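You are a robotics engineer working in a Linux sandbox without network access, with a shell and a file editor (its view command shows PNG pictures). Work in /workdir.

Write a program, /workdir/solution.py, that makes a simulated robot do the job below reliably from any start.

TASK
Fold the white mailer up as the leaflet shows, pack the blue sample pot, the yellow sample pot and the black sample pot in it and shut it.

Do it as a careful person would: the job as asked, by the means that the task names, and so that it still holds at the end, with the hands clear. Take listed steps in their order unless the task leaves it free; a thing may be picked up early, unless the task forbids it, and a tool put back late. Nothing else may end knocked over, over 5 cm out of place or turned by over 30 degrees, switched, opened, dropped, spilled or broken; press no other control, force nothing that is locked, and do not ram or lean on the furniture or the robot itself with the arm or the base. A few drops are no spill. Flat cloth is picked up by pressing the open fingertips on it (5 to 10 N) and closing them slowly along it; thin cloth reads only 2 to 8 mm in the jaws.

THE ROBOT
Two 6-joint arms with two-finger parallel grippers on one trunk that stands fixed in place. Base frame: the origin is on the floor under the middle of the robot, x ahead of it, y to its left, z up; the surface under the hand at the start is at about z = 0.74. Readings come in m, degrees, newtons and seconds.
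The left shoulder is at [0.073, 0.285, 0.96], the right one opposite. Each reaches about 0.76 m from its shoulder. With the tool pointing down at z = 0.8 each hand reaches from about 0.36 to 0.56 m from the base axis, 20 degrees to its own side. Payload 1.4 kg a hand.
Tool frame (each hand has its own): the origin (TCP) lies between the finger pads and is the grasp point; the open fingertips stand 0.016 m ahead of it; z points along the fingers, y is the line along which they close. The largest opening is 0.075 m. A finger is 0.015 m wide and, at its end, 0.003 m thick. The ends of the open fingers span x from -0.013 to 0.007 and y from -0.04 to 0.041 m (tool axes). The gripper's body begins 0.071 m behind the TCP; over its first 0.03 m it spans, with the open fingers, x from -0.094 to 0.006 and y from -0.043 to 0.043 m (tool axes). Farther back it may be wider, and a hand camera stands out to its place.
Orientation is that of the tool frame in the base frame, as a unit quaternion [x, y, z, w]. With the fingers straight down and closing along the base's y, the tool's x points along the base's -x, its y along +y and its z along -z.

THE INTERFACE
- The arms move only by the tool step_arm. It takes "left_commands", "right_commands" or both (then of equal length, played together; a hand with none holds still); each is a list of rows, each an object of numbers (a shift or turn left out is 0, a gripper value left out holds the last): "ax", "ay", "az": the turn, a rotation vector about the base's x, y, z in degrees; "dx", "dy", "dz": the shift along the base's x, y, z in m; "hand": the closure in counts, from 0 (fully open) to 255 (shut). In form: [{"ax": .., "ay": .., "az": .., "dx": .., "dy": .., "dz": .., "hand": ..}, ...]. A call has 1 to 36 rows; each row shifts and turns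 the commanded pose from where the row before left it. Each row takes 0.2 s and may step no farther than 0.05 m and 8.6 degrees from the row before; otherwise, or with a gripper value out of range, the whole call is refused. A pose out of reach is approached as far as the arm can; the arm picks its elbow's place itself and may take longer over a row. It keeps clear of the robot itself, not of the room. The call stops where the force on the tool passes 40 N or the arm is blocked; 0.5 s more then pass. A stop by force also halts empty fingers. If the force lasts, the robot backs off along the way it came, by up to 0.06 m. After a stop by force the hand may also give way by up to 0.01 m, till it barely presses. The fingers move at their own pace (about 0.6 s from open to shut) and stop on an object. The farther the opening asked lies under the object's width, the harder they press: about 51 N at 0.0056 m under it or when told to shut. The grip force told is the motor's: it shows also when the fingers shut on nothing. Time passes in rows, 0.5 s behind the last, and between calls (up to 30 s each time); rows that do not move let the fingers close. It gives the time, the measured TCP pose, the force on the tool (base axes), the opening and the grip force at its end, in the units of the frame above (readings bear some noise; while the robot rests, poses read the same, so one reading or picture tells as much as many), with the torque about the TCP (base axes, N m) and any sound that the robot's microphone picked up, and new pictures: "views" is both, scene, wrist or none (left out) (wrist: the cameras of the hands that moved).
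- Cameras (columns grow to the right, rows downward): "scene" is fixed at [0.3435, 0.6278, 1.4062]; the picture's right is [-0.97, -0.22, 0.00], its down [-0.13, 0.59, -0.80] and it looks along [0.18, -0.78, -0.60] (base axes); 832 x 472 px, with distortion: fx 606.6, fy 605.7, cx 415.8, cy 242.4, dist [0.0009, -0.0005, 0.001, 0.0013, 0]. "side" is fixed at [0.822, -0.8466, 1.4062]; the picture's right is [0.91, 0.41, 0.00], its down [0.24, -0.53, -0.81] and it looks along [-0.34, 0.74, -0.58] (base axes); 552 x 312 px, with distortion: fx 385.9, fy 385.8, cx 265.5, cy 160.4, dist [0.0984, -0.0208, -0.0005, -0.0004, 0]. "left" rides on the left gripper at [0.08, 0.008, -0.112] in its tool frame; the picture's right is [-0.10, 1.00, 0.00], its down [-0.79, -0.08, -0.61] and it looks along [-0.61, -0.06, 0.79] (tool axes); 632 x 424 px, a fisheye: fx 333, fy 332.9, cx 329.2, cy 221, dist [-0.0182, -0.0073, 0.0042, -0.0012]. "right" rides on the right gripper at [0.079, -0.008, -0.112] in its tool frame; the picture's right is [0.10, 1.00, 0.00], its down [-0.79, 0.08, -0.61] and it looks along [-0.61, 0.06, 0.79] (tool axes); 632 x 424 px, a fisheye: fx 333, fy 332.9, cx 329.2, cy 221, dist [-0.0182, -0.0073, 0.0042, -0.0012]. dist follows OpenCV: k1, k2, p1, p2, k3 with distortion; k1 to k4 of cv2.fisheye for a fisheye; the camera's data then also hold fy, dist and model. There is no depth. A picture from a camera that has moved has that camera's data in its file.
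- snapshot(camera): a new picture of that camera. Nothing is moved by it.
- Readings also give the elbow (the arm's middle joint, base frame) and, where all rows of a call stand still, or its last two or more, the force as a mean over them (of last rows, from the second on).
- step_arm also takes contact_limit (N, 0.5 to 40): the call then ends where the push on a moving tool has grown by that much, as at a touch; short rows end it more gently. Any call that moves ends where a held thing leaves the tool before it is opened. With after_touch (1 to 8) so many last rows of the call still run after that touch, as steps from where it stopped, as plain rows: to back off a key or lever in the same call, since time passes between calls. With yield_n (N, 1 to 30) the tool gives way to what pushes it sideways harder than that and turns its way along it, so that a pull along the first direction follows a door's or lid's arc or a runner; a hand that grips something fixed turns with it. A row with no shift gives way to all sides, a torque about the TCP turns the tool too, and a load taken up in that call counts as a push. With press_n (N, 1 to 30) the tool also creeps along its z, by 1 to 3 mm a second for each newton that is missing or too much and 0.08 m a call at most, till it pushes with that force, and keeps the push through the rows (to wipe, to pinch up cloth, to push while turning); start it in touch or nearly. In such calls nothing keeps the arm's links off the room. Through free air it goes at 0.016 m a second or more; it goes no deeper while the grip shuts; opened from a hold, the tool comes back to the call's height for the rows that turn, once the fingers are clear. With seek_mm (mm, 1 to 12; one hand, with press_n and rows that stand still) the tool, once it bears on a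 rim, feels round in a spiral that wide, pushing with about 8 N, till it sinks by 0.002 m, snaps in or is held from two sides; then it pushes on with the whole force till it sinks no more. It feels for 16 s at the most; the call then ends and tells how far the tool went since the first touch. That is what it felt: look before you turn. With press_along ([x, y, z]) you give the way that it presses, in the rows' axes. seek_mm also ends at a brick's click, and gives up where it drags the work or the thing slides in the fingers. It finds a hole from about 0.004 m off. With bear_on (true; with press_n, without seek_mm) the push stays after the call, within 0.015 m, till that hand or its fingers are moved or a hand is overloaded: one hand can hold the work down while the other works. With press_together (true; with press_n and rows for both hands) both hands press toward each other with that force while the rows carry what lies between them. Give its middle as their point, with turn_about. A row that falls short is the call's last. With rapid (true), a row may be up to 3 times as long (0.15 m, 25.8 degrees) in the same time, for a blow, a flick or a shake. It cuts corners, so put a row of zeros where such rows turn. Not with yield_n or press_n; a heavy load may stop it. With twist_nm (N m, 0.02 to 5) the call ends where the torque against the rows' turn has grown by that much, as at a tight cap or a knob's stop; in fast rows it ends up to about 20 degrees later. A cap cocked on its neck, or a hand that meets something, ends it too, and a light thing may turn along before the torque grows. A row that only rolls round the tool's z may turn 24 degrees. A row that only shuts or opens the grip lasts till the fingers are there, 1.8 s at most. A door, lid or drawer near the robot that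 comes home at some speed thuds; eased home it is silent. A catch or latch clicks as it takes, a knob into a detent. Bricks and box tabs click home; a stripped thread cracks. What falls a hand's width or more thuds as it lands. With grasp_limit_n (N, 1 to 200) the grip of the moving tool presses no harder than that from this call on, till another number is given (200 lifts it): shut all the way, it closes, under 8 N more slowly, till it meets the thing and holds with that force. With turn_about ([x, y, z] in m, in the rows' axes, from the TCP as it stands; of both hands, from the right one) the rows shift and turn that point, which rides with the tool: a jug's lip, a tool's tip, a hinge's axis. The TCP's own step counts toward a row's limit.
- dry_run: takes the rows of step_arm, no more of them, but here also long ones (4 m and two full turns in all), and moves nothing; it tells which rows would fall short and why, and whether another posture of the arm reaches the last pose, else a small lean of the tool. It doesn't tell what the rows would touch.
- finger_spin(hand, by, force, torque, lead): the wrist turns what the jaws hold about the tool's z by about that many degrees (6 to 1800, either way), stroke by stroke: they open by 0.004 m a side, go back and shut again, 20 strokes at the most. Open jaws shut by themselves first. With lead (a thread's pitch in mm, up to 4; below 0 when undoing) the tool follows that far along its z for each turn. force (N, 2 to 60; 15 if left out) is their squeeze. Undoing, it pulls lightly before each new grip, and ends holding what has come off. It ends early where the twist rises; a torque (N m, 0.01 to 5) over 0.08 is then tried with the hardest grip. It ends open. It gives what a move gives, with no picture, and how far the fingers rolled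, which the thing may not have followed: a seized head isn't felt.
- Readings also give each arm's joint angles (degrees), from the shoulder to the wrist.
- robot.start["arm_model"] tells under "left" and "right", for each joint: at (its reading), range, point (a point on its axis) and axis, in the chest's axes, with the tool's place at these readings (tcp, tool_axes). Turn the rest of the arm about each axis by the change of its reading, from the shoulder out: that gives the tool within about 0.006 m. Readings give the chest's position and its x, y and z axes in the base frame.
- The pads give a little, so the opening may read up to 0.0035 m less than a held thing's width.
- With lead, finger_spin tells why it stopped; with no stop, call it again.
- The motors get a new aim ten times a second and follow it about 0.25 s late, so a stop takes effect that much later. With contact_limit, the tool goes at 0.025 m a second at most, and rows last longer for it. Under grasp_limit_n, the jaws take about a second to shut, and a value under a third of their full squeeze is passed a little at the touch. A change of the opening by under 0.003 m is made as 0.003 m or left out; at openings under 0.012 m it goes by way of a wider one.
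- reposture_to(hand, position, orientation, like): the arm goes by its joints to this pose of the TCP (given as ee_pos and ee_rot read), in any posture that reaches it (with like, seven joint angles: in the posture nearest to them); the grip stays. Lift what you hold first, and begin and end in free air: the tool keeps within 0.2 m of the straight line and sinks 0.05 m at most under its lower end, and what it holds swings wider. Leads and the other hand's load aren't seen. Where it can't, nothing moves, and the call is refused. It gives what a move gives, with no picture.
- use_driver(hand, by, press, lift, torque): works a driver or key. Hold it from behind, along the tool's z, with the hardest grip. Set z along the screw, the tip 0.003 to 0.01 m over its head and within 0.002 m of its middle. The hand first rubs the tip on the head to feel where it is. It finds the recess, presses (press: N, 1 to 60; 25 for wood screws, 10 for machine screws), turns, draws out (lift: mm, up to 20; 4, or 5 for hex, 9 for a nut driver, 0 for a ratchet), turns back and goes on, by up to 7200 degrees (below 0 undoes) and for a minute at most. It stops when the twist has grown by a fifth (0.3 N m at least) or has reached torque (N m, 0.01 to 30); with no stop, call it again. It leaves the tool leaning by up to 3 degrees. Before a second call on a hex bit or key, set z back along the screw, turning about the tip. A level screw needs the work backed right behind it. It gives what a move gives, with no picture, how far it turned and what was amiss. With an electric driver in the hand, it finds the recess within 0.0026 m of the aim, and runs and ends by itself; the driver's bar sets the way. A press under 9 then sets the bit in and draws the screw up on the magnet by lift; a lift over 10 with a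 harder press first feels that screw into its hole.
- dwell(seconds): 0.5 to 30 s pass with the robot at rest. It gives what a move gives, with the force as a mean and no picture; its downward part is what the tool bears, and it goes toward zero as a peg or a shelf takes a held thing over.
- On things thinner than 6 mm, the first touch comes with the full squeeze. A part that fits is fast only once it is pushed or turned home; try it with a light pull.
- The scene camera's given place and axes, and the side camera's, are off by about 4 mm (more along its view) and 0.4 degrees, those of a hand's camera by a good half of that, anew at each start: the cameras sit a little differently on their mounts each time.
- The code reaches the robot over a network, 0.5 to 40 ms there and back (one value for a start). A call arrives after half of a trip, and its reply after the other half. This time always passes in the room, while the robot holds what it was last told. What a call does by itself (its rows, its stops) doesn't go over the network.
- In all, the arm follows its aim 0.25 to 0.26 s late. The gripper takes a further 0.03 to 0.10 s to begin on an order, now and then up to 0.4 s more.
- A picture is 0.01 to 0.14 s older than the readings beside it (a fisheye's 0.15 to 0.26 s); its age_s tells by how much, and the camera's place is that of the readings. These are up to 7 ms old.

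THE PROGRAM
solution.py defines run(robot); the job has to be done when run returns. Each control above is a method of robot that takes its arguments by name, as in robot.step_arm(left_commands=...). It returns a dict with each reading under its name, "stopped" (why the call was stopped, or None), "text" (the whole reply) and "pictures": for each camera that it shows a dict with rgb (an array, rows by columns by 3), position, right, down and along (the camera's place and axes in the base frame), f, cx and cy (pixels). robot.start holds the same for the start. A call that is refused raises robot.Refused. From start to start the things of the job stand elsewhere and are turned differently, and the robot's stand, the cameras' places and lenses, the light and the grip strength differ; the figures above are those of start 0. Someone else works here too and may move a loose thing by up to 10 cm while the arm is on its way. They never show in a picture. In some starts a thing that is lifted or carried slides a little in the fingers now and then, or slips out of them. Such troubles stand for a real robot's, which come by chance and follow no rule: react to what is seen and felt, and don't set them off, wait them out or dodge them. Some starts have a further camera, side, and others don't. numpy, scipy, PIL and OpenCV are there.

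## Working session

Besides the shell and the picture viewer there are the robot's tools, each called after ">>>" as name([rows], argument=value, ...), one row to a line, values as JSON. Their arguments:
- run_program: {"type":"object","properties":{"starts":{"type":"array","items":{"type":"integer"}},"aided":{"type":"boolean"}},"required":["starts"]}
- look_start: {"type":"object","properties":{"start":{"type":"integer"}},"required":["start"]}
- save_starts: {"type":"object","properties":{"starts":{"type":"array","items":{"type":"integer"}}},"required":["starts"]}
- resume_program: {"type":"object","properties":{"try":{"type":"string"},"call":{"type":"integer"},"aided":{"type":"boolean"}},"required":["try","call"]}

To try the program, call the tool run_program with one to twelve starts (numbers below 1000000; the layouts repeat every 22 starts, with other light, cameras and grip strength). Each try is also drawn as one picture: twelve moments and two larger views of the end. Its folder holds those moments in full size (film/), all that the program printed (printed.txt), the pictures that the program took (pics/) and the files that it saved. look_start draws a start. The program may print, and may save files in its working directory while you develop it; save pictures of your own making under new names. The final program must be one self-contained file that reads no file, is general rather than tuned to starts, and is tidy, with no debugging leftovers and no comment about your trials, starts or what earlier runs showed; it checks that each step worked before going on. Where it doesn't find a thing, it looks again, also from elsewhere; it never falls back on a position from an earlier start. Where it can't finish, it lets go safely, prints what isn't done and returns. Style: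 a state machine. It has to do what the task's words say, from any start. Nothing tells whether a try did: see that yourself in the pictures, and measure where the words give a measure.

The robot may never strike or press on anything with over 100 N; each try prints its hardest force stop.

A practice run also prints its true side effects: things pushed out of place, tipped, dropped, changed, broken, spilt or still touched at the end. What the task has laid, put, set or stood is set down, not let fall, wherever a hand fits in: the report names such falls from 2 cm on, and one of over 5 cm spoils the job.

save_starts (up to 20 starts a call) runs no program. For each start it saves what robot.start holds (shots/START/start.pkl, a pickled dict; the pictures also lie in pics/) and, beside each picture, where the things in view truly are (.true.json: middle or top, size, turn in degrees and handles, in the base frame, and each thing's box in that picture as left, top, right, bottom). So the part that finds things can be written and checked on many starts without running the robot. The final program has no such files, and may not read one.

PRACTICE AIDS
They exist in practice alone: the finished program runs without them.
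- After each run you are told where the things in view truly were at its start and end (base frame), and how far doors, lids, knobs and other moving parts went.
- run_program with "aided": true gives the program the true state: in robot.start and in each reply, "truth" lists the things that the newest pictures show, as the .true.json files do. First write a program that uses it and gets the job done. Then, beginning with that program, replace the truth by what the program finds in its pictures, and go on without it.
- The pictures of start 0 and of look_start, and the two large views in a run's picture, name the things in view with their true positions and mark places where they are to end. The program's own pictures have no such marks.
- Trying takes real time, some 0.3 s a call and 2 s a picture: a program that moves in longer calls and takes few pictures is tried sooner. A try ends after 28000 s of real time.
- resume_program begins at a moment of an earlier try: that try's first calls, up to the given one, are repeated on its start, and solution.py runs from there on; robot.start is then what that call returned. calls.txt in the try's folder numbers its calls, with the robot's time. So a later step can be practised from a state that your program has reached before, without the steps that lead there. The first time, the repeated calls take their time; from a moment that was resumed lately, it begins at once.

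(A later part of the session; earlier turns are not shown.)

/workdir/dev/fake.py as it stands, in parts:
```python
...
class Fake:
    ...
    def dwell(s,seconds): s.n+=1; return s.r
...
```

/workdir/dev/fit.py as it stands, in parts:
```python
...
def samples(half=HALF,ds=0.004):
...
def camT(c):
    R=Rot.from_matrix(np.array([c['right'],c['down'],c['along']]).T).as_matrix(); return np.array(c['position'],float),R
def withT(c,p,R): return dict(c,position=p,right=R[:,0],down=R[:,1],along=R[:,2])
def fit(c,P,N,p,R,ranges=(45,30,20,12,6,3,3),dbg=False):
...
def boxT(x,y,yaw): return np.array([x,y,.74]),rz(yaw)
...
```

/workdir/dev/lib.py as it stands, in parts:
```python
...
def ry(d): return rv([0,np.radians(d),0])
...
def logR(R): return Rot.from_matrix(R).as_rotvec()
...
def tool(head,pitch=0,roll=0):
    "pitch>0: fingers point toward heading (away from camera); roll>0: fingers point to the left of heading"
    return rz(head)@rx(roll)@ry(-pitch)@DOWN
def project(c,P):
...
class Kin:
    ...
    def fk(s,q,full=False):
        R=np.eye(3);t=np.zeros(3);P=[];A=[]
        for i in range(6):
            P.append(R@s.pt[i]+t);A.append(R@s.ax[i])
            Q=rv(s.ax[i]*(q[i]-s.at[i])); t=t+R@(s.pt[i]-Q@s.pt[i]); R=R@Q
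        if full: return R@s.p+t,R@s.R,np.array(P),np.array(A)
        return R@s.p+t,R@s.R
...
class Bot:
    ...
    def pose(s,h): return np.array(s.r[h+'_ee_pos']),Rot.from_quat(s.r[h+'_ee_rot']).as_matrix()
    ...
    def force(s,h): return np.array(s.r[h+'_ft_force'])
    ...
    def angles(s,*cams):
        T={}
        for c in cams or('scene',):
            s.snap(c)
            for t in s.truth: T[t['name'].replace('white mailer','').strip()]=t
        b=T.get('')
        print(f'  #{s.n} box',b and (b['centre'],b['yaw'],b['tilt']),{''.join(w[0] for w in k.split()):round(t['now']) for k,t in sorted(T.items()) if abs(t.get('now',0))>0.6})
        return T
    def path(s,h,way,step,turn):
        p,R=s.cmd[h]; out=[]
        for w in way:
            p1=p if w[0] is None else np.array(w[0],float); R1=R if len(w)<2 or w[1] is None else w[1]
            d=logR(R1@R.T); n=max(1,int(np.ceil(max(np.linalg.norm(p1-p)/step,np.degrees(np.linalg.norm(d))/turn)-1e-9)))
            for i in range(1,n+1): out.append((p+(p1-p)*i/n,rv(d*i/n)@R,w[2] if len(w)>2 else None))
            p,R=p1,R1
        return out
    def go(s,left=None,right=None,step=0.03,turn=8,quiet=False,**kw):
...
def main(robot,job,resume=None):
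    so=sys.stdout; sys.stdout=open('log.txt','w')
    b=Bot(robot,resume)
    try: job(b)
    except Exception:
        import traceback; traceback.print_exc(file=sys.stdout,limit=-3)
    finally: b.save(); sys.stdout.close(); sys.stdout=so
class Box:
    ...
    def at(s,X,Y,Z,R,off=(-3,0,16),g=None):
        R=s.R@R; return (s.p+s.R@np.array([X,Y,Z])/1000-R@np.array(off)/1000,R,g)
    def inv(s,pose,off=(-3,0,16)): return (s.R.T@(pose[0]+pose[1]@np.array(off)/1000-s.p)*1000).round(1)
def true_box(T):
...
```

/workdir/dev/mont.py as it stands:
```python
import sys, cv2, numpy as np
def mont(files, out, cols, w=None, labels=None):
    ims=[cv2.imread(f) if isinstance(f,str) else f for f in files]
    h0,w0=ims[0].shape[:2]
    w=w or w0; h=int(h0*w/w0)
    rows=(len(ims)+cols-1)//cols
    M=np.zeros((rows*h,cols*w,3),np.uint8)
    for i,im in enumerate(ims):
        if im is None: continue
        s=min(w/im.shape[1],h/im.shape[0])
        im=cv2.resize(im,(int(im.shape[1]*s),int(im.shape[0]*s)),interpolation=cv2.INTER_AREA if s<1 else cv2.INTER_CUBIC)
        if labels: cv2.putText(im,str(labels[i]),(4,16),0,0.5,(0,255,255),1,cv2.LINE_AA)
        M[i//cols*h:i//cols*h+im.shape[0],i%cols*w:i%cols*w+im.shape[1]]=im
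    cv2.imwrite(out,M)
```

>>> run_program(starts=[4], aided=true)

```text
start 4: the program ran to its end; ended at 81 s after 34 calls; force stops 0; side effects: sample box is still touched; picture: runs/013_start4/film.png
truly, at the start (base frame, m): white mailer middle [0.427, -0.021, 0.741], turned -105.0 degrees; blue sample pot middle [0.575, 0.373, 0.752], turned 164.0 degrees; white mailer inside top [0.431, -0.022, 0.743], turned -105.0 degrees; yellow sample pot middle [0.455, -0.353, 0.752], turned 140.0 degrees; black sample pot middle [0.515, -0.263, 0.752], turned 137.0 degrees; white mailer right inner wall middle [0.377, -0.209, 0.741], turned to 0.0 degrees (shut 90.0, open 0.0); white mailer right wall top middle [0.386, -0.176, 0.741], turned to 0.0 degrees (shut 90.0, open 0.0); white mailer left front ear middle [0.369, 0.116, 0.741], turned to -0.0 degrees (shut 90.0, open 0.0); white mailer right outer wall middle [0.395, -0.142, 0.741], turned to 0.0 degrees (shut 90.0, open 0.0); white mailer right front ear middle [0.308, -0.111, 0.741], turned to -0.0 degrees (shut 90.0, open 0.0); white mailer front wall middle [0.338, 0.003, 0.741], turned to 0.0 degrees (shut 90.0, open 0.0); white mailer right back ear middle [0.486, -0.158, 0.741], turned to 0.0 degrees (shut 90.0, open 0.0); white mailer left outer wall middle [0.459, 0.1, 0.741], turned to 0.0 degrees (shut 90.0, open 0.0); white mailer left wall top middle [0.468, 0.133, 0.741], turned to 0.0 degrees (shut 90.0, open 0.0); white mailer left inner wall middle [0.477, 0.166, 0.741], turned to 0.0 degrees (shut 90.0, open 0.0); white mailer back wall middle [0.517, -0.045, 0.741], turned to -0.0 degrees (shut 90.0, open 0.0)
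truly, at the end (base frame, m): white mailer middle [0.435, -0.026, 0.741], turned -101.0 degrees; blue sample pot middle [0.575, 0.373, 0.752], turned 164.0 degrees; white mailer inside top [0.439, -0.027, 0.743], turned -101.0 degrees; yellow sample pot middle [0.455, -0.353, 0.752], turned 140.0 degrees; black sample pot middle [0.515, -0.263, 0.752], turned 137.0 degrees; white mailer right front ear middle [0.322, -0.123, 0.742], turned to -0.0 degrees (shut 90.0, open 0.0); white mailer left outer wall middle [0.46, 0.097, 0.741], turned to 0.0 degrees (shut 90.0, open 0.0); white mailer front wall middle [0.344, -0.008, 0.742], turned to 0.0 degrees (shut 90.0, open 0.0); white mailer left back ear middle [0.548, 0.071, 0.742], turned to 0.0 degrees (shut 90.0, open 0.0); white mailer back wall middle [0.527, -0.044, 0.741], turned to 0.0 degrees (shut 90.0, open 0.0); white mailer left wall top middle [0.467, 0.131, 0.742], turned to -0.0 degrees (shut 90.0, open 0.0); white mailer left front ear middle [0.369, 0.107, 0.741], turned to 0.0 degrees (shut 90.0, open 0.0); white mailer left inner wall middle [0.474, 0.164, 0.742], turned to -0.0 degrees (shut 90.0, open 0.0); white mailer right outer wall middle [0.411, -0.148, 0.742], turned to 0.0 degrees (shut 90.0, open 0.0); white mailer right wall top middle [0.404, -0.183, 0.742], turned to -0.0 degrees (shut 90.0, open 0.0); white mailer left lid wing middle [0.638, 0.041, 0.742], turned to 0.0 degrees (shut 90.0, open 0.0)
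truly, parts that move: white mailer right inner wall turns from 90 (shut) to 0 (open) degrees: 0 at the start, 0 to 0 on the way, -0 at the end; white mailer right wall top turns from 90 (shut) to 0 (open) degrees: 0 at the start, 0 to 0 on the way, -0 at the end; white mailer left front ear turns from 90 (shut) to 0 (open) degrees: -0 at the start, -0 to -0 on the way, 0 at the end; white mailer right outer wall turns from 90 (shut) to 0 (open) degrees: 0 at the start, 0 to 0 on the way, 0 at the end; white mailer right front ear turns from 90 (shut) to 0 (open) degrees: -0 at the start, -0 to -0 on the way, -0 at the end; white mailer front wall turns from 90 (shut) to 0 (open) degrees: 0 at the start, 0 to 0.7 on the way, 0 at the end; white mailer right back ear turns from 90 (shut) to 0 (open) degrees: 0 at the start, 0 to 0 on the way, 0 at the end; white mailer left outer wall turns from 90 (shut) to 0 (open) degrees: 0 at the start, 0 to 0 on the way, 0 at the end
```

```bash
cd /workdir; dev/v.py -s=0:12:2 -c 3 -w 450
```

```text
/workdir/runs/013_start4
#1 t=2.4 l [0.464  0.0368 0.7802] e=[-3.2 -1.1  2.2] a=0.4 F=[-8.2  1.6  1.5] w=0.0
#2 t=3.4 l [0.4644 0.0358 0.7759] e=[-2.8 -2.1 -0. ] a=0.5 F=[-0.6 -0.4  0.7] w=0.0 stopped in row 1 (left hand): touch
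#3 t=4.5 l [0.4662 0.0357 0.7631] e=[ -1.   -2.2 -12.8] a=0.2 F=[-0.4  0.6  0.7] w=0.0
#4 t=7.7 r [ 0.314  -0.0581  0.7837] e=[-1.4 -2.7  1.2] a=0.2 F=[-2.7 -6.2  1.2] w=0.0751
#5 t=9.3 r [ 0.3156 -0.0566  0.7678] e=[ 0.2 -1.2 -0. ] a=0.2 F=[-0.1 -0.3  0.7] w=0.0751 stopped in row 1 (right hand): touch
#6 t=11.9 r [ 0.3588 -0.0674  0.7998] e=[-3.5  0.5 -5.7] a=0.9 F=[-1.3 -0.4 -0.3] w=0.0751
  #7 box ([0.432, -0.024, 0.741], -103.0, 0) {'fw': 1}
#8 t=13.1 r [ 0.3104 -0.0536  0.8318] e=[ 0.8  0.2 -0.7] a=0.1 F=[ 3.3  1.3 -1.3] w=0.0751
  #9 box ([0.432, -0.024, 0.741], -103.0, 0) {'fw': 1}
#10 t=14.6 r [ 0.266  -0.0415  0.7605] e=[ 1.1  0.3 -0.8] a=0.4 F=[-0.5  0.3  2.2] w=0.0
  #11 box ([0.432, -0.024, 0.741], -103.0, 0) {'fw': 1}
#12 t=16.6 r [ 0.3397 -0.0638  0.7989] e=[-1.8 -1.5 -3.7] a=0.3 F=[-1.9 -1.2 -0.7] w=0.0
  #13 box ([0.435, -0.026, 0.741], -101.0, 0) {'fw': 1}
#14 t=18.4 r [ 0.3007 -0.0512  0.7638] e=[0.8 0.  0.7] a=0.3 F=[ 0.6 -0.2  2.3] w=0.0
  #15 box ([0.435, -0.026, 0.741], -101.0, 0) {}
#16 t=20.6 r [ 0.3644 -0.0714  0.7982] e=[-0.8 -2.7 -0.1] a=0.3 F=[-1.3 -0.3  1.4] w=0.0
  #17 box ([0.435, -0.026, 0.741], -101.0, 0) {}
#18 t=22.8 r [ 0.3006 -0.0507  0.764 ] e=[0.7 0.5 0.9] a=0.3 F=[ 0.1 -0.7  0.9] w=0.0
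  #19 box ([0.435, -0.026, 0.741], -101.0, 0) {}
#20 t=25.4 r [ 0.3815 -0.0749  0.7826] e=[-2.  -1.3  0.3] a=0.3 F=[-2.4 -0.6  1.6] w=0.0
  #21 box ([0.435, -0.026, 0.741], -101.0, 0) {}
#22 t=28.0 r [ 0.3006 -0.0502  0.7644] e=[0.7 1.  1.3] a=0.3 F=[1.3 0.6 2.4] w=0.0
  #23 box ([0.435, -0.026, 0.741], -101.0, 0) {}
#24 t=31.0 r [ 0.3885 -0.0766  0.767 ] e=[-1.8 -1.2 -0.2] a=0.4 F=[-1.  -1.   1.2] w=0.0
  #25 box ([0.435, -0.026, 0.741], -101.0, 0) {}
#26 t=34.0 r [ 0.3016 -0.0511  0.7641] e=[1.7 0.1 1. ] a=0.5 F=[-0.8  1.  -0.4] w=0.0
  #27 box ([0.435, -0.026, 0.741], -101.0, 0) {}
#28 t=37.0 r [ 0.3896 -0.0758  0.7681] e=[-0.7 -0.4  0.9] a=0.5 F=[-3.1 -1.3  0.6] w=0.0
  #30 box ([0.435, -0.026, 0.741], -101.0, 0) {}
#31 t=60.5 r [ 0.3022 -0.0509  0.7647] e=[2.3 0.3 1.6] a=0.4 F=[1.2 2.4 0.6] w=0.0
  #32 box ([0.435, -0.026, 0.741], -101.0, 0) {}
  #34 box ([0.435, -0.026, 0.741], -101.0, 0) {}
```

View /workdir/dev/m1.png

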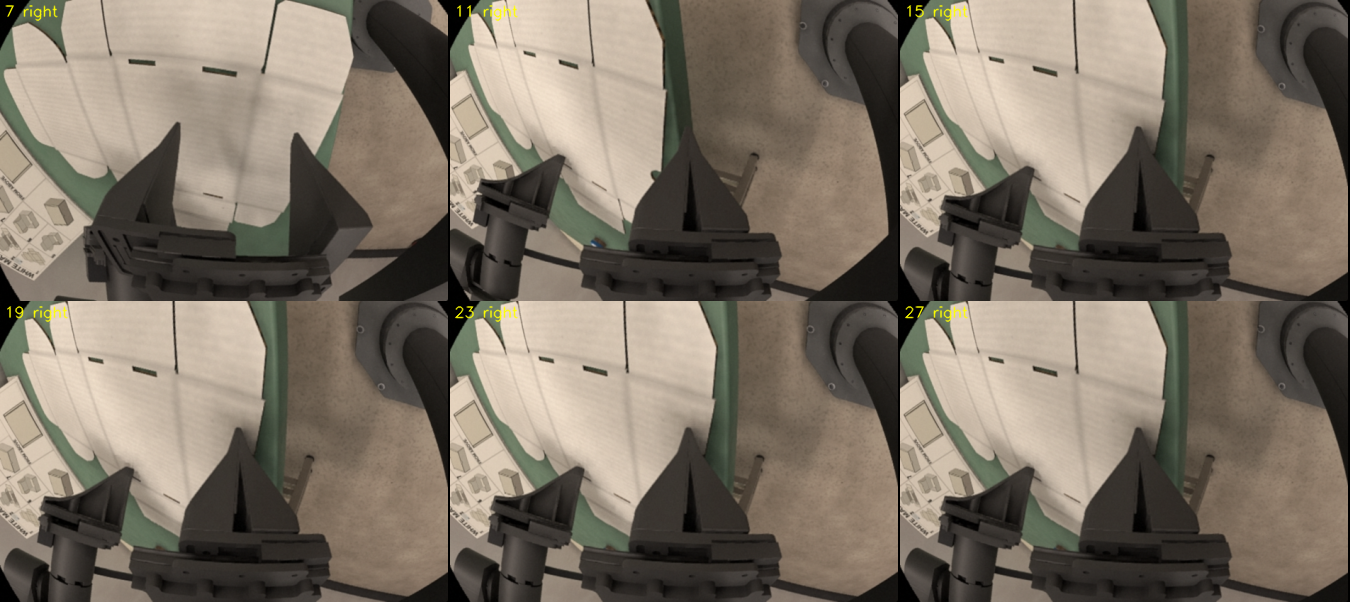

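```bash
cd /workdir; cat > solution.py <<'E'
import sys; sys.path.insert(0,'/workdir/dev')
from lib import *
def run(robot): main(robot,job)
def job(b):
    B=true_box(b.r['truth']); lo=(-3,39,16)
    RL=tool(-45,30,0)
    b.go(left=[B.at(25,35,25,RL,g=0),B.at(25,35,-16,RL)],step=.02)
    arc=lambda a,r:(-61.5-r*np.cos(np.radians(a)),-35,1.5+r*np.sin(np.radians(a)))
    R=tool(90,20,-12)
    b.go(right=[B.at(-134,-105,90,R,lo,0),B.at(-134,-35,20,R,lo,0),B.at(-134,-35,-8,R,lo,0)],step=.02); z=B.inv(b.pose('right'),lo)[2]; print(z)
    b.go(right=[B.at(-134,-35,z,R,lo),B.at(-112,-35,z,R,lo)]+[B.at(*arc(a,r),R,lo) for a,r in((10,50),(25,50),(40,48),(60,48))],step=.006); b.angles('right'); print(b.force('left'))
    b.go(right=[B.at(-140,-35,70,R,lo)]); b.angles('right')
    R=tool(90,20,-25)
    b.go(right=[B.at(-150,-35,70,R,g=255),B.at(-145,-35,8,R,g=255)]); b.angles('right')
    for top in(85,115,145,160):
        b.go(right=[B.at(*arc(a,48),R) for a in list(range(10,top,15))+[top]],quiet=True); b.angles('right')
        b.go(right=[B.at(*arc(a,48),R) for a in list(range(top,10,-15))+[10]],quiet=True); b.angles('right')
    b.go(right=[B.at(*arc(a,48),R) for a in list(range(10,top,15))+[top]]); b.robot.dwell(seconds=20); b.n+=1; b.angles('right')
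    b.go(right=[B.at(*arc(a,48),R) for a in list(range(top,10,-15))+[10]]); b.angles('right')
    b.robot.dwell(seconds=20); b.n+=1; b.angles('right')
E
python3 dev/fake.py 4
```

```text
calls 31 ok
```

>>> run_program(starts=[4], aided=true)

```text
start 4: the program ran to its end; ended at 80 s after 31 calls; force stops 0; side effects: sample box is still touched; sample box front is still touched; picture: runs/014_start4/film.png
truly, at the start (base frame, m): white mailer middle [0.427, -0.021, 0.741], turned -105.0 degrees; blue sample pot middle [0.575, 0.373, 0.752], turned 164.0 degrees; white mailer inside top [0.431, -0.022, 0.743], turned -105.0 degrees; yellow sample pot middle [0.455, -0.353, 0.752], turned 140.0 degrees; black sample pot middle [0.515, -0.263, 0.752], turned 137.0 degrees; white mailer right inner wall middle [0.377, -0.209, 0.741], turned to 0.0 degrees (shut 90.0, open 0.0); white mailer right wall top middle [0.386, -0.176, 0.741], turned to 0.0 degrees (shut 90.0, open 0.0); white mailer left front ear middle [0.369, 0.116, 0.741], turned to -0.0 degrees (shut 90.0, open 0.0); white mailer right outer wall middle [0.395, -0.142, 0.741], turned to 0.0 degrees (shut 90.0, open 0.0); white mailer right front ear middle [0.308, -0.111, 0.741], turned to -0.0 degrees (shut 90.0, open 0.0); white mailer front wall middle [0.338, 0.003, 0.741], turned to 0.0 degrees (shut 90.0, open 0.0); white mailer right back ear middle [0.486, -0.158, 0.741], turned to 0.0 degrees (shut 90.0, open 0.0); white mailer left outer wall middle [0.459, 0.1, 0.741], turned to 0.0 degrees (shut 90.0, open 0.0); white mailer left wall top middle [0.468, 0.133, 0.741], turned to 0.0 degrees (shut 90.0, open 0.0); white mailer left inner wall middle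 [0.477, 0.166, 0.741], turned to 0.0 degrees (shut 90.0, open 0.0); white mailer back wall middle [0.517, -0.045, 0.741], turned to -0.0 degrees (shut 90.0, open 0.0)
truly, at the end (base frame, m): white mailer middle [0.435, -0.028, 0.741], turned -104.0 degrees; blue sample pot middle [0.575, 0.373, 0.752], turned 164.0 degrees; white mailer inside top [0.439, -0.029, 0.743], turned -104.0 degrees; yellow sample pot middle [0.455, -0.353, 0.752], turned 140.0 degrees; black sample pot middle [0.515, -0.263, 0.752], turned 137.0 degrees; white mailer front wall middle [0.345, -0.005, 0.741], turned to 0.0 degrees (shut 90.0, open 0.0); white mailer right front ear middle [0.317, -0.119, 0.741], turned to 0.0 degrees (shut 90.0, open 0.0); white mailer left outer wall middle [0.466, 0.093, 0.741], turned to 0.0 degrees (shut 90.0, open 0.0); white mailer back wall middle [0.526, -0.051, 0.741], turned to 0.0 degrees (shut 90.0, open 0.0); white mailer left back ear middle [0.553, 0.063, 0.741], turned to 0.0 degrees (shut 90.0, open 0.0); white mailer left wall top middle [0.475, 0.127, 0.742], turned to -0.0 degrees (shut 90.0, open 0.0); white mailer left front ear middle [0.376, 0.108, 0.741], turned to 0.0 degrees (shut 90.0, open 0.0); white mailer right outer wall middle [0.404, -0.149, 0.741], turned to 0.0 degrees (shut 90.0, open 0.0); white mailer left inner wall middle [0.484, 0.16, 0.742], turned to -0.0 degrees (shut 90.0, open 0.0); white mailer right wall top middle [0.396, -0.183, 0.742], turned to -0.0 degrees (shut 90.0, open 0.0); white mailer lid middle [0.614, -0.074, 0.741], turned to -0.0 degrees (shut 90.0, open 0.0)
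truly, parts that move: white mailer right inner wall turns from 90 (shut) to 0 (open) degrees: 0 at the start, 0 to 0 on the way, -0 at the end; white mailer right wall top turns from 90 (shut) to 0 (open) degrees: 0 at the start, 0 to 0 on the way, -0 at the end; white mailer left front ear turns from 90 (shut) to 0 (open) degrees: -0 at the start, -0 to -0 on the way, 0 at the end; white mailer right outer wall turns from 90 (shut) to 0 (open) degrees: 0 at the start, 0 to 0 on the way, 0 at the end; white mailer right front ear turns from 90 (shut) to 0 (open) degrees: -0 at the start, -0 to -0 on the way, 0 at the end; white mailer front wall turns from 90 (shut) to 0 (open) degrees: 0 at the start, 0 to 0 on the way, 0 at the end; white mailer right back ear turns from 90 (shut) to 0 (open) degrees: 0 at the start, 0 to 0 on the way, 0 at the end; white mailer left outer wall turns from 90 (shut) to 0 (open) degrees: 0 at the start, 0 to 0 on the way, 0 at the end
```

```bash
cd /workdir; dev/v.py -s=7:10 -c 3 -w 450
```

```text
/workdir/runs/014_start4
#1 t=3.8 l [0.4615 0.0104 0.7612] e=[ 6.6 -5.1 24.8] a=2.1 F=[-6.5  3.1 12.2] w=0.0751
#2 t=7.7 r [ 0.3192 -0.0379  0.7688] e=[-1.2 -0.6 15. ] a=0.3 F=[-6.  -8.3 17.9] w=0.0747
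7.1
#3 t=11.7 r [ 0.3578 -0.0506  0.7975] e=[-9.5 -0.8 -7.4] a=1.7 F=[-1.1  2.8 -1.9] w=0.0747
  #4 box ([0.435, -0.028, 0.741], -104.0, 0) {}
[-2.4  2.3  9.7]
#5 t=12.8 r [ 0.3164 -0.036   0.8295] e=[ 1.8 -0.3 -2.3] a=0.2 F=[ 5.7  3.8 -2. ] w=0.0751
  #6 box ([0.435, -0.028, 0.741], -104.0, 0) {}
#7 t=14.4 r [ 0.271  -0.022   0.7602] e=[ 1.   1.8 -0.5] a=0.3 F=[-0.3 -0.6  1.1] w=0.0
  #8 box ([0.435, -0.028, 0.741], -104.0, 0) {}
  #10 box ([0.435, -0.028, 0.741], -104.0, 0) {}
  #12 box ([0.435, -0.028, 0.741], -104.0, 0) {}
  #14 box ([0.435, -0.028, 0.741], -104.0, 0) {}
  #16 box ([0.435, -0.028, 0.741], -104.0, 0) {}
  #18 box ([0.435, -0.028, 0.741], -104.0, 0) {}
  #20 box ([0.435, -0.028, 0.741], -104.0, 0) {}
  #22 box ([0.435, -0.028, 0.741], -104.0, 0) {}
  #24 box ([0.435, -0.028, 0.741], -104.0, 0) {}
#25 t=36.1 r [ 0.3937 -0.0581  0.7709] e=[-0.6 -1.1  0.3] a=0.4 F=[-1.4 -0.5  1.8] w=0.0
  #27 box ([0.435, -0.028, 0.741], -104.0, 0) {}
#28 t=59.4 r [ 0.3075 -0.0331  0.7648] e=[2.5 0.1 2.3] a=0.2 F=[-1.  -1.8  3.4] w=0.0
  #29 box ([0.435, -0.028, 0.741], -104.0, 0) {}
  #31 box ([0.435, -0.028, 0.741], -104.0, 0) {}
```

View /workdir/dev/m1.png

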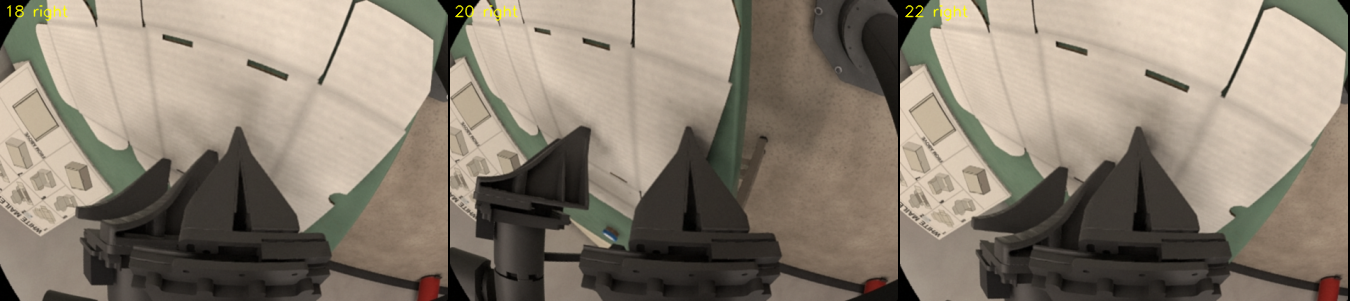

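```bash
cd /workdir; cat > solution.py <<'E'
import sys; sys.path.insert(0,'/workdir/dev')
from lib import *
def run(robot): main(robot,job)
def job(b):
    B=true_box(b.r['truth']); lo=(-3,39,16)
    RL=tool(-45,25,0)
    b.go(left=[B.at(25,35,25,RL,g=0),B.at(25,35,14,RL)],step=.02)
    b.go(left=[(None,)]*10,press_n=14,press_along=[0,0,-1],bear_on=True)
    b.angles('left'); B=true_box(b.truth)
    arc=lambda a,r:(-61.5-r*np.cos(np.radians(a)),-35,1.5+r*np.sin(np.radians(a)))
    R=tool(90,15,-8)
    b.go(right=[B.at(-134,-105,90,R,lo,0),B.at(-134,-35,30,R,lo,0),B.at(-134,-35,14,R,lo,0)],step=.02)
    b.go(right=[B.at(-134,-35,-8,R,lo,0)],contact_limit=7); z=B.inv(b.pose('right'),lo)[2]; print(z)
    b.go(right=[B.at(-134,-35,z-.5,R,lo),B.at(-110,-35,z-.5,R,lo)],step=.004); b.angles('right')
    b.go(right=[B.at(*arc(a,r),R,lo) for a,r in((20,48),(40,48),(60,48))],step=.006); T=b.angles('right'); print(b.force('left'))
    if T['front wall']['now']<10: return
    b.go(right=[B.at(-140,-35,70,R,lo)]); b.angles('right')
    R=tool(90,20,-25)
    b.go(right=[B.at(-150,-35,70,R,g=255),B.at(-145,-35,10,R,g=255)]); b.angles('right')
    for top in(85,115,145,160):
        b.go(right=[B.at(*arc(a,48),R) for a in list(range(10,top,15))+[top]],quiet=True); b.angles('right')
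        b.go(right=[B.at(*arc(a,48),R) for a in list(range(top,10,-15))+[10]],quiet=True); b.angles('right')
    b.go(right=[B.at(*arc(a,48),R) for a in list(range(10,top,15))+[top]]); b.robot.dwell(seconds=20); b.n+=1; b.angles('right')
    b.go(right=[B.at(*arc(a,48),R) for a in list(range(top,10,-15))+[10]]); b.angles('right')
    b.robot.dwell(seconds=20); b.n+=1; b.angles('right')
E
python3 dev/fake.py 4
```

```text
calls 9 ok
```

>>> run_program(starts=[4], aided=true)

```text
start 4: the program ran to its end; ended at 13 s after 6 calls; force stops 0; side effects: sample box is still touched; picture: runs/015_start4/film.png
truly, at the start (base frame, m): white mailer middle [0.427, -0.021, 0.741], turned -105.0 degrees; blue sample pot middle [0.575, 0.373, 0.752], turned 164.0 degrees; white mailer inside top [0.431, -0.022, 0.743], turned -105.0 degrees; yellow sample pot middle [0.455, -0.353, 0.752], turned 140.0 degrees; black sample pot middle [0.515, -0.263, 0.752], turned 137.0 degrees; white mailer right inner wall middle [0.377, -0.209, 0.741], turned to 0.0 degrees (shut 90.0, open 0.0); white mailer right wall top middle [0.386, -0.176, 0.741], turned to 0.0 degrees (shut 90.0, open 0.0); white mailer left front ear middle [0.369, 0.116, 0.741], turned to -0.0 degrees (shut 90.0, open 0.0); white mailer right outer wall middle [0.395, -0.142, 0.741], turned to 0.0 degrees (shut 90.0, open 0.0); white mailer right front ear middle [0.308, -0.111, 0.741], turned to -0.0 degrees (shut 90.0, open 0.0); white mailer front wall middle [0.338, 0.003, 0.741], turned to 0.0 degrees (shut 90.0, open 0.0); white mailer right back ear middle [0.486, -0.158, 0.741], turned to 0.0 degrees (shut 90.0, open 0.0); white mailer left outer wall middle [0.459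, 0.1, 0.741], turned to 0.0 degrees (shut 90.0, open 0.0); white mailer left wall top middle [0.468, 0.133, 0.741], turned to 0.0 degrees (shut 90.0, open 0.0); white mailer left inner wall middle [0.477, 0.166, 0.741], turned to 0.0 degrees (shut 90.0, open 0.0); white mailer back wall middle [0.517, -0.045, 0.741], turned to -0.0 degrees (shut 90.0, open 0.0)
truly, at the end (base frame, m): white mailer middle [0.43, -0.024, 0.741], turned -105.0 degrees; blue sample pot middle [0.575, 0.373, 0.752], turned 164.0 degrees; white mailer inside top [0.434, -0.025, 0.743], turned -105.0 degrees; yellow sample pot middle [0.455, -0.353, 0.752], turned 140.0 degrees; black sample pot middle [0.515, -0.263, 0.752], turned 137.0 degrees; white mailer front wall middle [0.34, 0.0, 0.742], turned to 0.0 degrees (shut 90.0, open 0.0); white mailer right front ear middle [0.311, -0.114, 0.742], turned to 0.0 degrees (shut 90.0, open 0.0); white mailer back wall middle [0.52, -0.048, 0.741], turned to 0.0 degrees (shut 90.0, open 0.0); white mailer left outer wall middle [0.462, 0.097, 0.741], turned to 0.0 degrees (shut 90.0, open 0.0); white mailer left back ear middle [0.549, 0.066, 0.741], turned to 0.0 degrees (shut 90.0, open 0.0); white mailer right outer wall middle [0.398, -0.145, 0.741], turned to 0.0 degrees (shut 90.0, open 0.0); white mailer left wall top middle [0.471, 0.13, 0.742], turned to -0.0 degrees (shut 90.0, open 0.0); white mailer left front ear middle [0.371, 0.113, 0.742], turned to 0.0 degrees (shut 90.0, open 0.0); white mailer right wall top middle [0.389, -0.178, 0.741], turned to -0.0 degrees (shut 90.0, open 0.0); white mailer left inner wall middle [0.48, 0.164, 0.742], turned to -0.0 degrees (shut 90.0, open 0.0); white mailer right inner wall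 middle [0.38, -0.212, 0.742], turned to -0.0 degrees (shut 90.0, open 0.0)
truly, parts that move: white mailer right inner wall turns from 90 (shut) to 0 (open) degrees: 0 at the start, 0 to 0 on the way, -0 at the end; white mailer right wall top turns from 90 (shut) to 0 (open) degrees: 0 at the start, 0 to 0 on the way, -0 at the end; white mailer left front ear turns from 90 (shut) to 0 (open) degrees: -0 at the start, -0 to -0 on the way, 0 at the end; white mailer right outer wall turns from 90 (shut) to 0 (open) degrees: 0 at the start, 0 to 0.1 on the way, 0 at the end; white mailer right front ear turns from 90 (shut) to 0 (open) degrees: -0 at the start, -0 to -0 on the way, 0 at the end; white mailer front wall turns from 90 (shut) to 0 (open) degrees: 0 at the start, 0 to 0 on the way, 0 at the end; white mailer right back ear turns from 90 (shut) to 0 (open) degrees: 0 at the start, 0 to 0 on the way, 0 at the end; white mailer left outer wall turns from 90 (shut) to 0 (open) degrees: 0 at the start, 0 to 0 on the way, 0 at the end
```

```bash
cd /workdir; dev/v.py -s=1:12:2 -c 3 -w 450
```

```text
/workdir/runs/015_start4
#1 t=3.4 l [0.4553 0.0141 0.7696] e=[-0.2 -0.5  2.4] a=0.4 F=[-1.7 -0.3  1.6] w=0.0751
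#2 t=5.9 l [0.4578 0.011  0.7604] e=[ 2.3 -3.6 -6.8] a=1.1 F=[-5.5  3.9 12.8] w=0.0751
  #3 box ([0.429, -0.023, 0.742], -105.0, 0) {}
#4 t=9.7 r [ 0.3239 -0.0376  0.7765] e=[-0.1  0.8  2.5] a=0.4 F=[0.9 0.2 3.1] w=0.0751
#5 t=11.2 r [ 0.3235 -0.0388  0.7667] e=[-0.5 -0.4 -0. ] a=0.4 F=[1.6 0.8 0. ] w=0.0751 stopped in row 1 (right hand): touch
6.9
#6 t=12.5 r [ 0.3272 -0.0404  0.7669] e=[-20.    4.2   0.5] a=0.1 F=[-0.4 -0.6  0. ] w=0.0751 right hand out of reach, approached as far as the arm can: row 4 (row 4: the arm would meet the other arm; short by 0.004 m and 0.0 degrees)
['right hand out of reach, approached as far as the arm can: row 4 (row 4: the arm would meet the other arm; short by 0.004 m and 0.0 degrees)']
Traceback (most recent call last):
  File "/workdir/dev/lib.py", line 118, in main
    try: job(b)
         ~~~^^^
  File "solution.py", line 14, in job
    b.go(right=[B.at(-134,-35,z-.5,R,lo),B.at(-110,-35,z-.5,R,lo)],step=.004); b.angles('right')
    ~~~~^^^^^^^^^^^^^^^^^^^^^^^^^^^^^^^^^^^^^^^^^^^^^^^^^^^^^^^^^^^^^^^^^^^^^
  File "/workdir/dev/lib.py", line 109, in go
    if 'out of reach' in s.r['text']: print(extra); raise Halt('reach')
                                                    ^^^^^^^^^^^^^^^^^^^
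lib.Halt: reach
```

View /workdir/dev/m1.png

```text
The path /workdir/dev/m1.png does not exist. Please provide a valid path.
```

```bash
cd /workdir; python3 -c "
import sys,pickle; sys.path.insert(0,'dev')
from lib import *
S=pickle.load(open('runs/004_start2/shots.pkl','rb'))
def flat(s):
    # pinhole view along the tool's z, axes of the tool
    c=s['pic'];h=s['cam'];R=Rot.from_quat(s['r'][h+'_ee_rot']).as_matrix();p=np.array(s['r'][h+'_ee_pos'])
    print(R.T@(c['position']-p),R.T@c['right'],R.T@c['down'],R.T@c['along'])
    y,z=np.meshgrid(np.arange(-.075,.075,.0002),np.arange(.025,-.095,-.0002))
    q=project(c,p+np.stack([y*0+.005,y,z],-1)@R.T).astype(np.float32)
    im=cv2.remap(c['rgb'][...,::-1],q[...,0],q[...,1],cv2.INTER_CUBIC); im=(255*(im/255)**.55).astype(np.uint8)
    for k in range(-70,71,10): cv2.line(im,(375+k*5,0),(375+k*5,599),(0,255,255) if k==0 else (255,120,0),1)
    for k in range(-90,21,10): cv2.line(im,(0,125-k*5),(749,125-k*5),(0,255,255) if k==0 else (255,120,0),1)
    return im
a=np.hstack([flat(S[2]),flat(S[3])])
S2=pickle.load(open('runs/009_start2/shots.pkl','rb')); s=S2[0]; c=s['pic']
import fit
P,N=fit.samples(); B=fit.boxT(.3222,.0644,-86.8); p,R=fit.camT(c); p1,R1,n,e,_=fit.fit(c,P,N,B[1].T@(p-B[0]),B[1].T@R); print(n,e)
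c=fit.withT(c,B[0]+B[1]@p1,B[1]@R1); h='left';R=Rot.from_quat(s['r'][h+'_ee_rot']).as_matrix();p=np.array(s['r'][h+'_ee_pos'])
print(R.T@(c['position']-p))
x,z=np.meshgrid(np.arange(-.15,.15,.0004),np.arange(-.215,.025,.0004))
q=project(c,p+np.stack([x,x*0-.01,z],-1)@R.T).astype(np.float32)
im=cv2.remap(c['rgb'][...,::-1],q[...,0],q[...,1],cv2.INTER_CUBIC); im=(255*(im/255)**.55).astype(np.uint8)
for k in range(-140,141,20): cv2.line(im,(375+int(k*2.5),0),(375+int(k*2.5),599),(0,255,255) if k==0 else (255,120,0),1)
for k in range(-200,21,20): cv2.line(im,(0,int(537+k*2.5)),(749,int(537+k*2.5)),(0,255,255) if k==0 else (255,120,0),1)
cv2.imwrite('dev/m1.png',np.hstack([a,im[:600,:750]]))
"
```

```text
[ 0.079  -0.0077 -0.1118] [ 0.0982  0.9952 -0.0003] [-0.7867  0.0775 -0.6126] [-0.6096  0.0603  0.7904]
[ 0.0792 -0.0077 -0.1119] [0.097  0.9953 0.0012] [-0.7863  0.0774 -0.6129] [-0.61    0.0585  0.7902]
149 0.20739645552815336
[ 0.0007 -0.289   0.0223]
```

View /workdir/dev/m1.png

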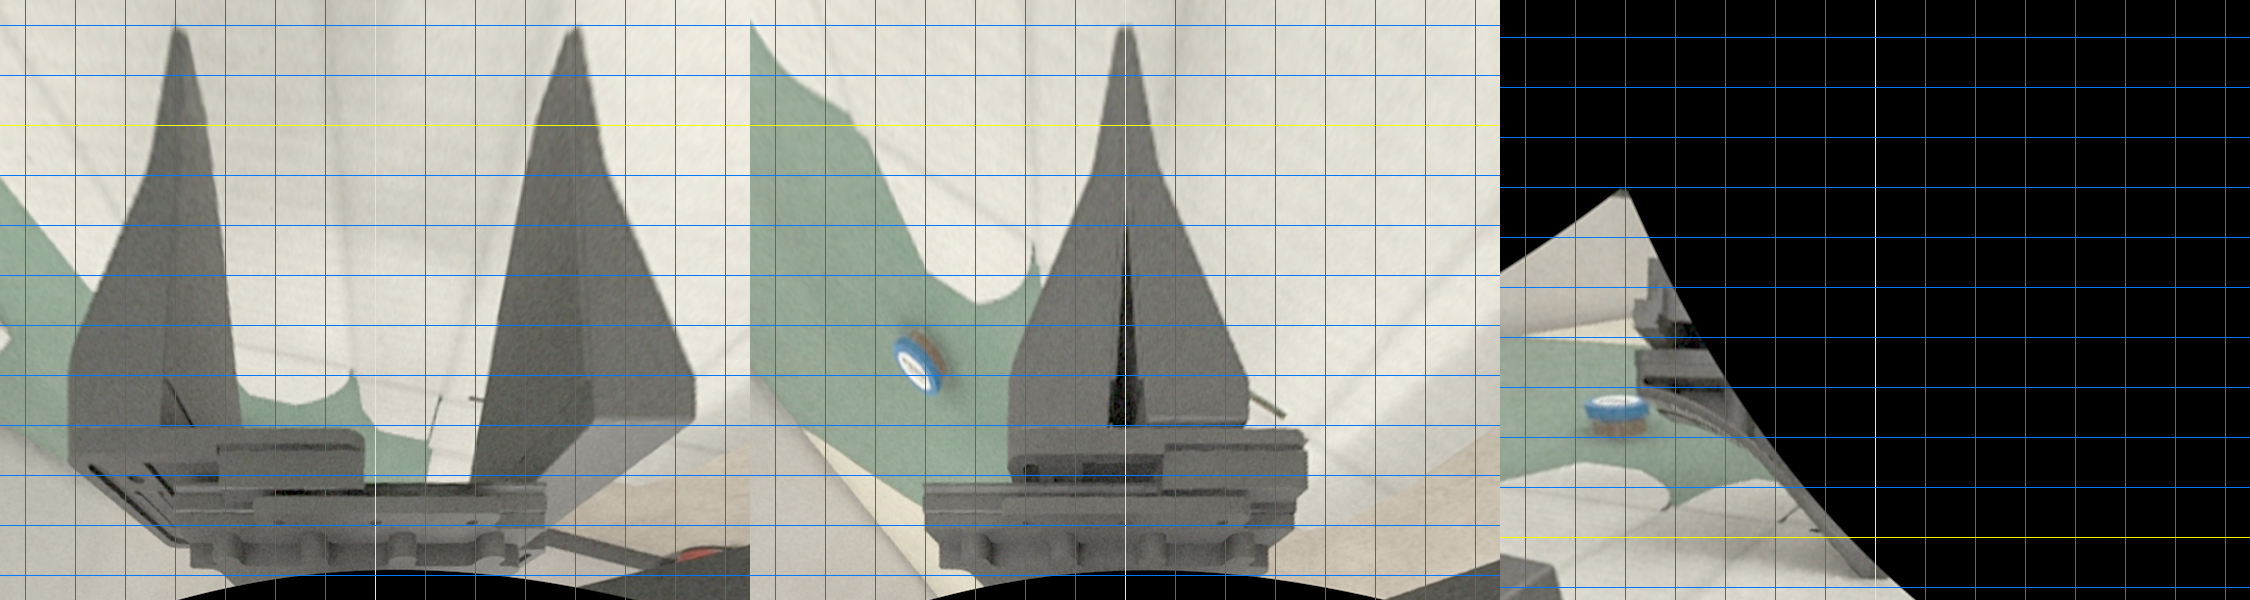

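```bash
cd /workdir; python3 -c "
import sys,pickle; sys.path.insert(0,'dev')
from lib import *
import fit
P,N=fit.samples(); ims=[]
for run,k,B in(('007_start2',-1,fit.boxT(.324,.081,-88)),('005_start2',0,fit.boxT(.3222,.0644,-86.8))):
    s=pickle.load(open(f'runs/{run}/shots.pkl','rb'))[k]; c=s['pic']
    p,R=fit.camT(c); p1,R1,n,e,_=fit.fit(c,P,N,B[1].T@(p-B[0]),B[1].T@R); print(n,e)
    c=fit.withT(c,B[0]+B[1]@p1,B[1]@R1); h='left';R=Rot.from_quat(s['r'][h+'_ee_rot']).as_matrix();p=np.array(s['r'][h+'_ee_pos'])
    x,z=np.meshgrid(np.arange(-.15,.15,.0004),np.arange(-.295,.025,.0004))
    q=project(c,p+np.stack([x,x*0,z],-1)@R.T).astype(np.float32)
    im=cv2.remap(c['rgb'][...,::-1],q[...,0],q[...,1],cv2.INTER_CUBIC); im=(255*(im/255)**.55).astype(np.uint8)
    for k in range(-140,141,20): cv2.line(im,(375+int(k*2.5),0),(375+int(k*2.5),799),(0,255,255) if k==0 else (255,120,0),1)
    for k in range(-280,21,20): cv2.line(im,(0,int(737+k*2.5)),(749,int(737+k*2.5)),(0,255,255) if k==0 else (255,120,0),1)
    ims.append(im)
cv2.imwrite('dev/m1.png',ims[0])
"
```

```text
230 0.19240272605899916
228 0.2140142042759734
```

View /workdir/dev/m1.png

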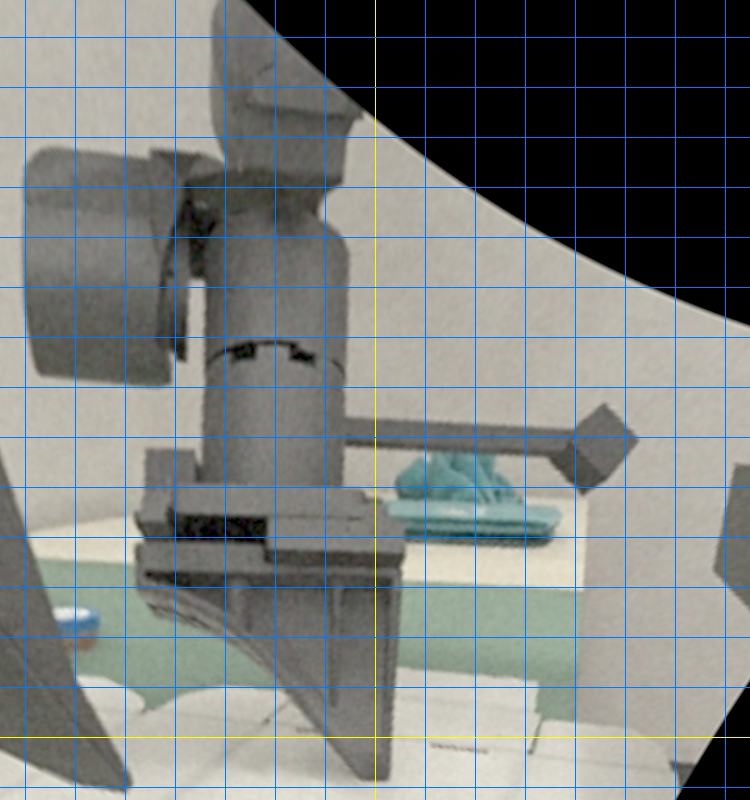

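```bash
cd /workdir; cat > dev/shape.py <<'E'
"convex pieces of the arm, for offline planning"
import numpy as np
from scipy.spatial import ConvexHull, cKDTree
from lib import *
def boxv(x,y,z): return np.array([(a,b,c) for a in x for b in y for c in z],float)
def cyl(a,b,r,n=12):
    a,b=np.array(a,float),np.array(b,float); d=(b-a)/np.linalg.norm(b-a); u=np.cross(d,[.3,.5,.8]); u/=np.linalg.norm(u); v=np.cross(d,u)
    t=np.arange(n)*2*np.pi/n; ring=r*(np.outer(np.cos(t),u)+np.outer(np.sin(t),v)); return np.vstack([a+ring,b+ring])
SEC=[(17,-7,4,2.5),(-8,-27,5,6.5),(-40,-55,6,20),(-50,-72,6,24),(-58,-94,6,24),(-70,-94,6,24)]
def hand(w,side):
    out=[]
    for s in(1,-1):
        S=[boxv((x0,x1),(s*w*500,s*(w*500+t)),(z,)) for z,x0,x1,t in SEC]
        out+=[np.vstack(S[:2]),np.vstack(S[1:3]),np.vstack(S[2:4]),np.vstack(S[3:])]
    cy=8 if side=='left' else -8
    out+=[boxv((-94,6),(-43,43),(-100,-70)),cyl((-42.6,0,-100),(-42.6,0,-200),29),boxv((-15,80),(-5,5),(-126,-116)),boxv((-12,12),(-12,12),(-12,12))@ry(-38).T+(89,cy,-121)]
    return [o/1000 for o in out]
def arm(K,q,w,side):
    p,R,P,A=K.fk(q,True); out=[o@R.T+p for o in hand(w,side)]
    c=p+R@[-.0426,0,-.168]; d=P[4]-c; d=A[4]*np.sign(d@A[4])
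    out+=[cyl(c+d*.035,c+d*.098,.033),cyl(P[3]-A[3]*.036,P[3]+A[3]*.036,.034),cyl(P[3],c+d*.02,.025)]
    f=P[3]-P[2]; f/=np.linalg.norm(f); up=np.cross(A[2],f); up*=np.sign(up[2])
    out+=[cyl(P[2]+up*.058,P[3],.032),cyl(P[1],P[2],.036),cyl(P[2]-A[2]*.045,P[2]+A[2]*.045,.045)]
    return out
def gjk(A,B):
    "distance of two convex vertex sets (Frank-Wolfe with exact simplex solve)"
    from scipy.optimize import nnls
    v=A.mean(0)-B.mean(0); W=[]
    for it in range(25):
        w=A[np.argmin(A@v)]-B[np.argmax(B@v)]
        if W and v@v-v@w<1e-8: break
        W.append(w); M=np.array(W); l,_=nnls(np.vstack([M.T,np.ones(len(W))]),np.array([0,0,0,1.])); l/=l.sum(); v=l@M; W=[x for x,k in zip(W,l) if k>0]
        if v@v<1e-10: return 0.
    return np.linalg.norm(v)
def dist(As,Bs,far=.06):
    ca=np.array([a.mean(0) for a in As]); cb=np.array([a.mean(0) for a in Bs]); ra=np.array([np.linalg.norm(a-c,axis=1).max() for a,c in zip(As,ca)]); rb=np.array([np.linalg.norm(a-c,axis=1).max() for a,c in zip(Bs,cb)])
    L=np.linalg.norm(ca[:,None]-cb[None],axis=-1)-ra[:,None]-rb[None]; best=(far,None,None)
    for k in np.argsort(L.ravel()):
        i,j=divmod(k,len(Bs))
        if L[i,j]>best[0]: break
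        d=gjk(As[i],Bs[j])
        if d<best[0]: best=(d,int(i),int(j))
        if d==0: break
    return best
E
cat > solution.py <<'E'
import sys; sys.path.insert(0,'/workdir/dev')
from lib import *
from shape import *
def run(robot): main(robot,job)
def job(b):
    import re
    rng=np.random.default_rng(1); out=[]
    b.go(left=[([.3,.3,.9],tool(-30),0)],right=[([.3,-.3,.9],tool(30),0)])
    def rows(h,way):
        p,R=b.cmd[h]; o=[]
        for p1,R1,_ in way:
            o.append(dict(zip(('dx','dy','dz','ax','ay','az'),map(float,np.r_[p1-p,np.degrees(logR(R1@R.T))])))); p,R=p1,R1
        return o
    for k in range(110):
        body=k>=70
        RL=tool(rng.uniform(-100,30),rng.uniform(-10,40),rng.uniform(-40,20)); RR=tool(rng.uniform(-30,100),rng.uniform(-10,40),rng.uniform(-20,40))
        x=rng.uniform(.33,.42); dx=rng.uniform(-.07,.07)
        if body:
            z=rng.uniform(.76,.88); y=rng.uniform(-.15,.02)
            L=[(b.cmd['left'][0],b.cmd['left'][1],0)]*36; Rr=[(np.array([.36-.007*i,y,z]),RR,0) for i in range(36)]
        else:
            zl,zr=rng.uniform(.76,.85,2)
            L=[(np.array([x+dx,.15-.004*i,zl]),RL,0) for i in range(36)]; Rr=[(np.array([x-dx,-.15+.004*i,zr]),RR,0) for i in range(36)]
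        r=b.robot.dry_run(left_commands=rows('left',L),right_commands=rows('right',Rr)); out.append((L,Rr,r['text']))
    pickle.dump((out,b.kin),open('dry.pkl','wb'))
E
```

```text
(no output)
```

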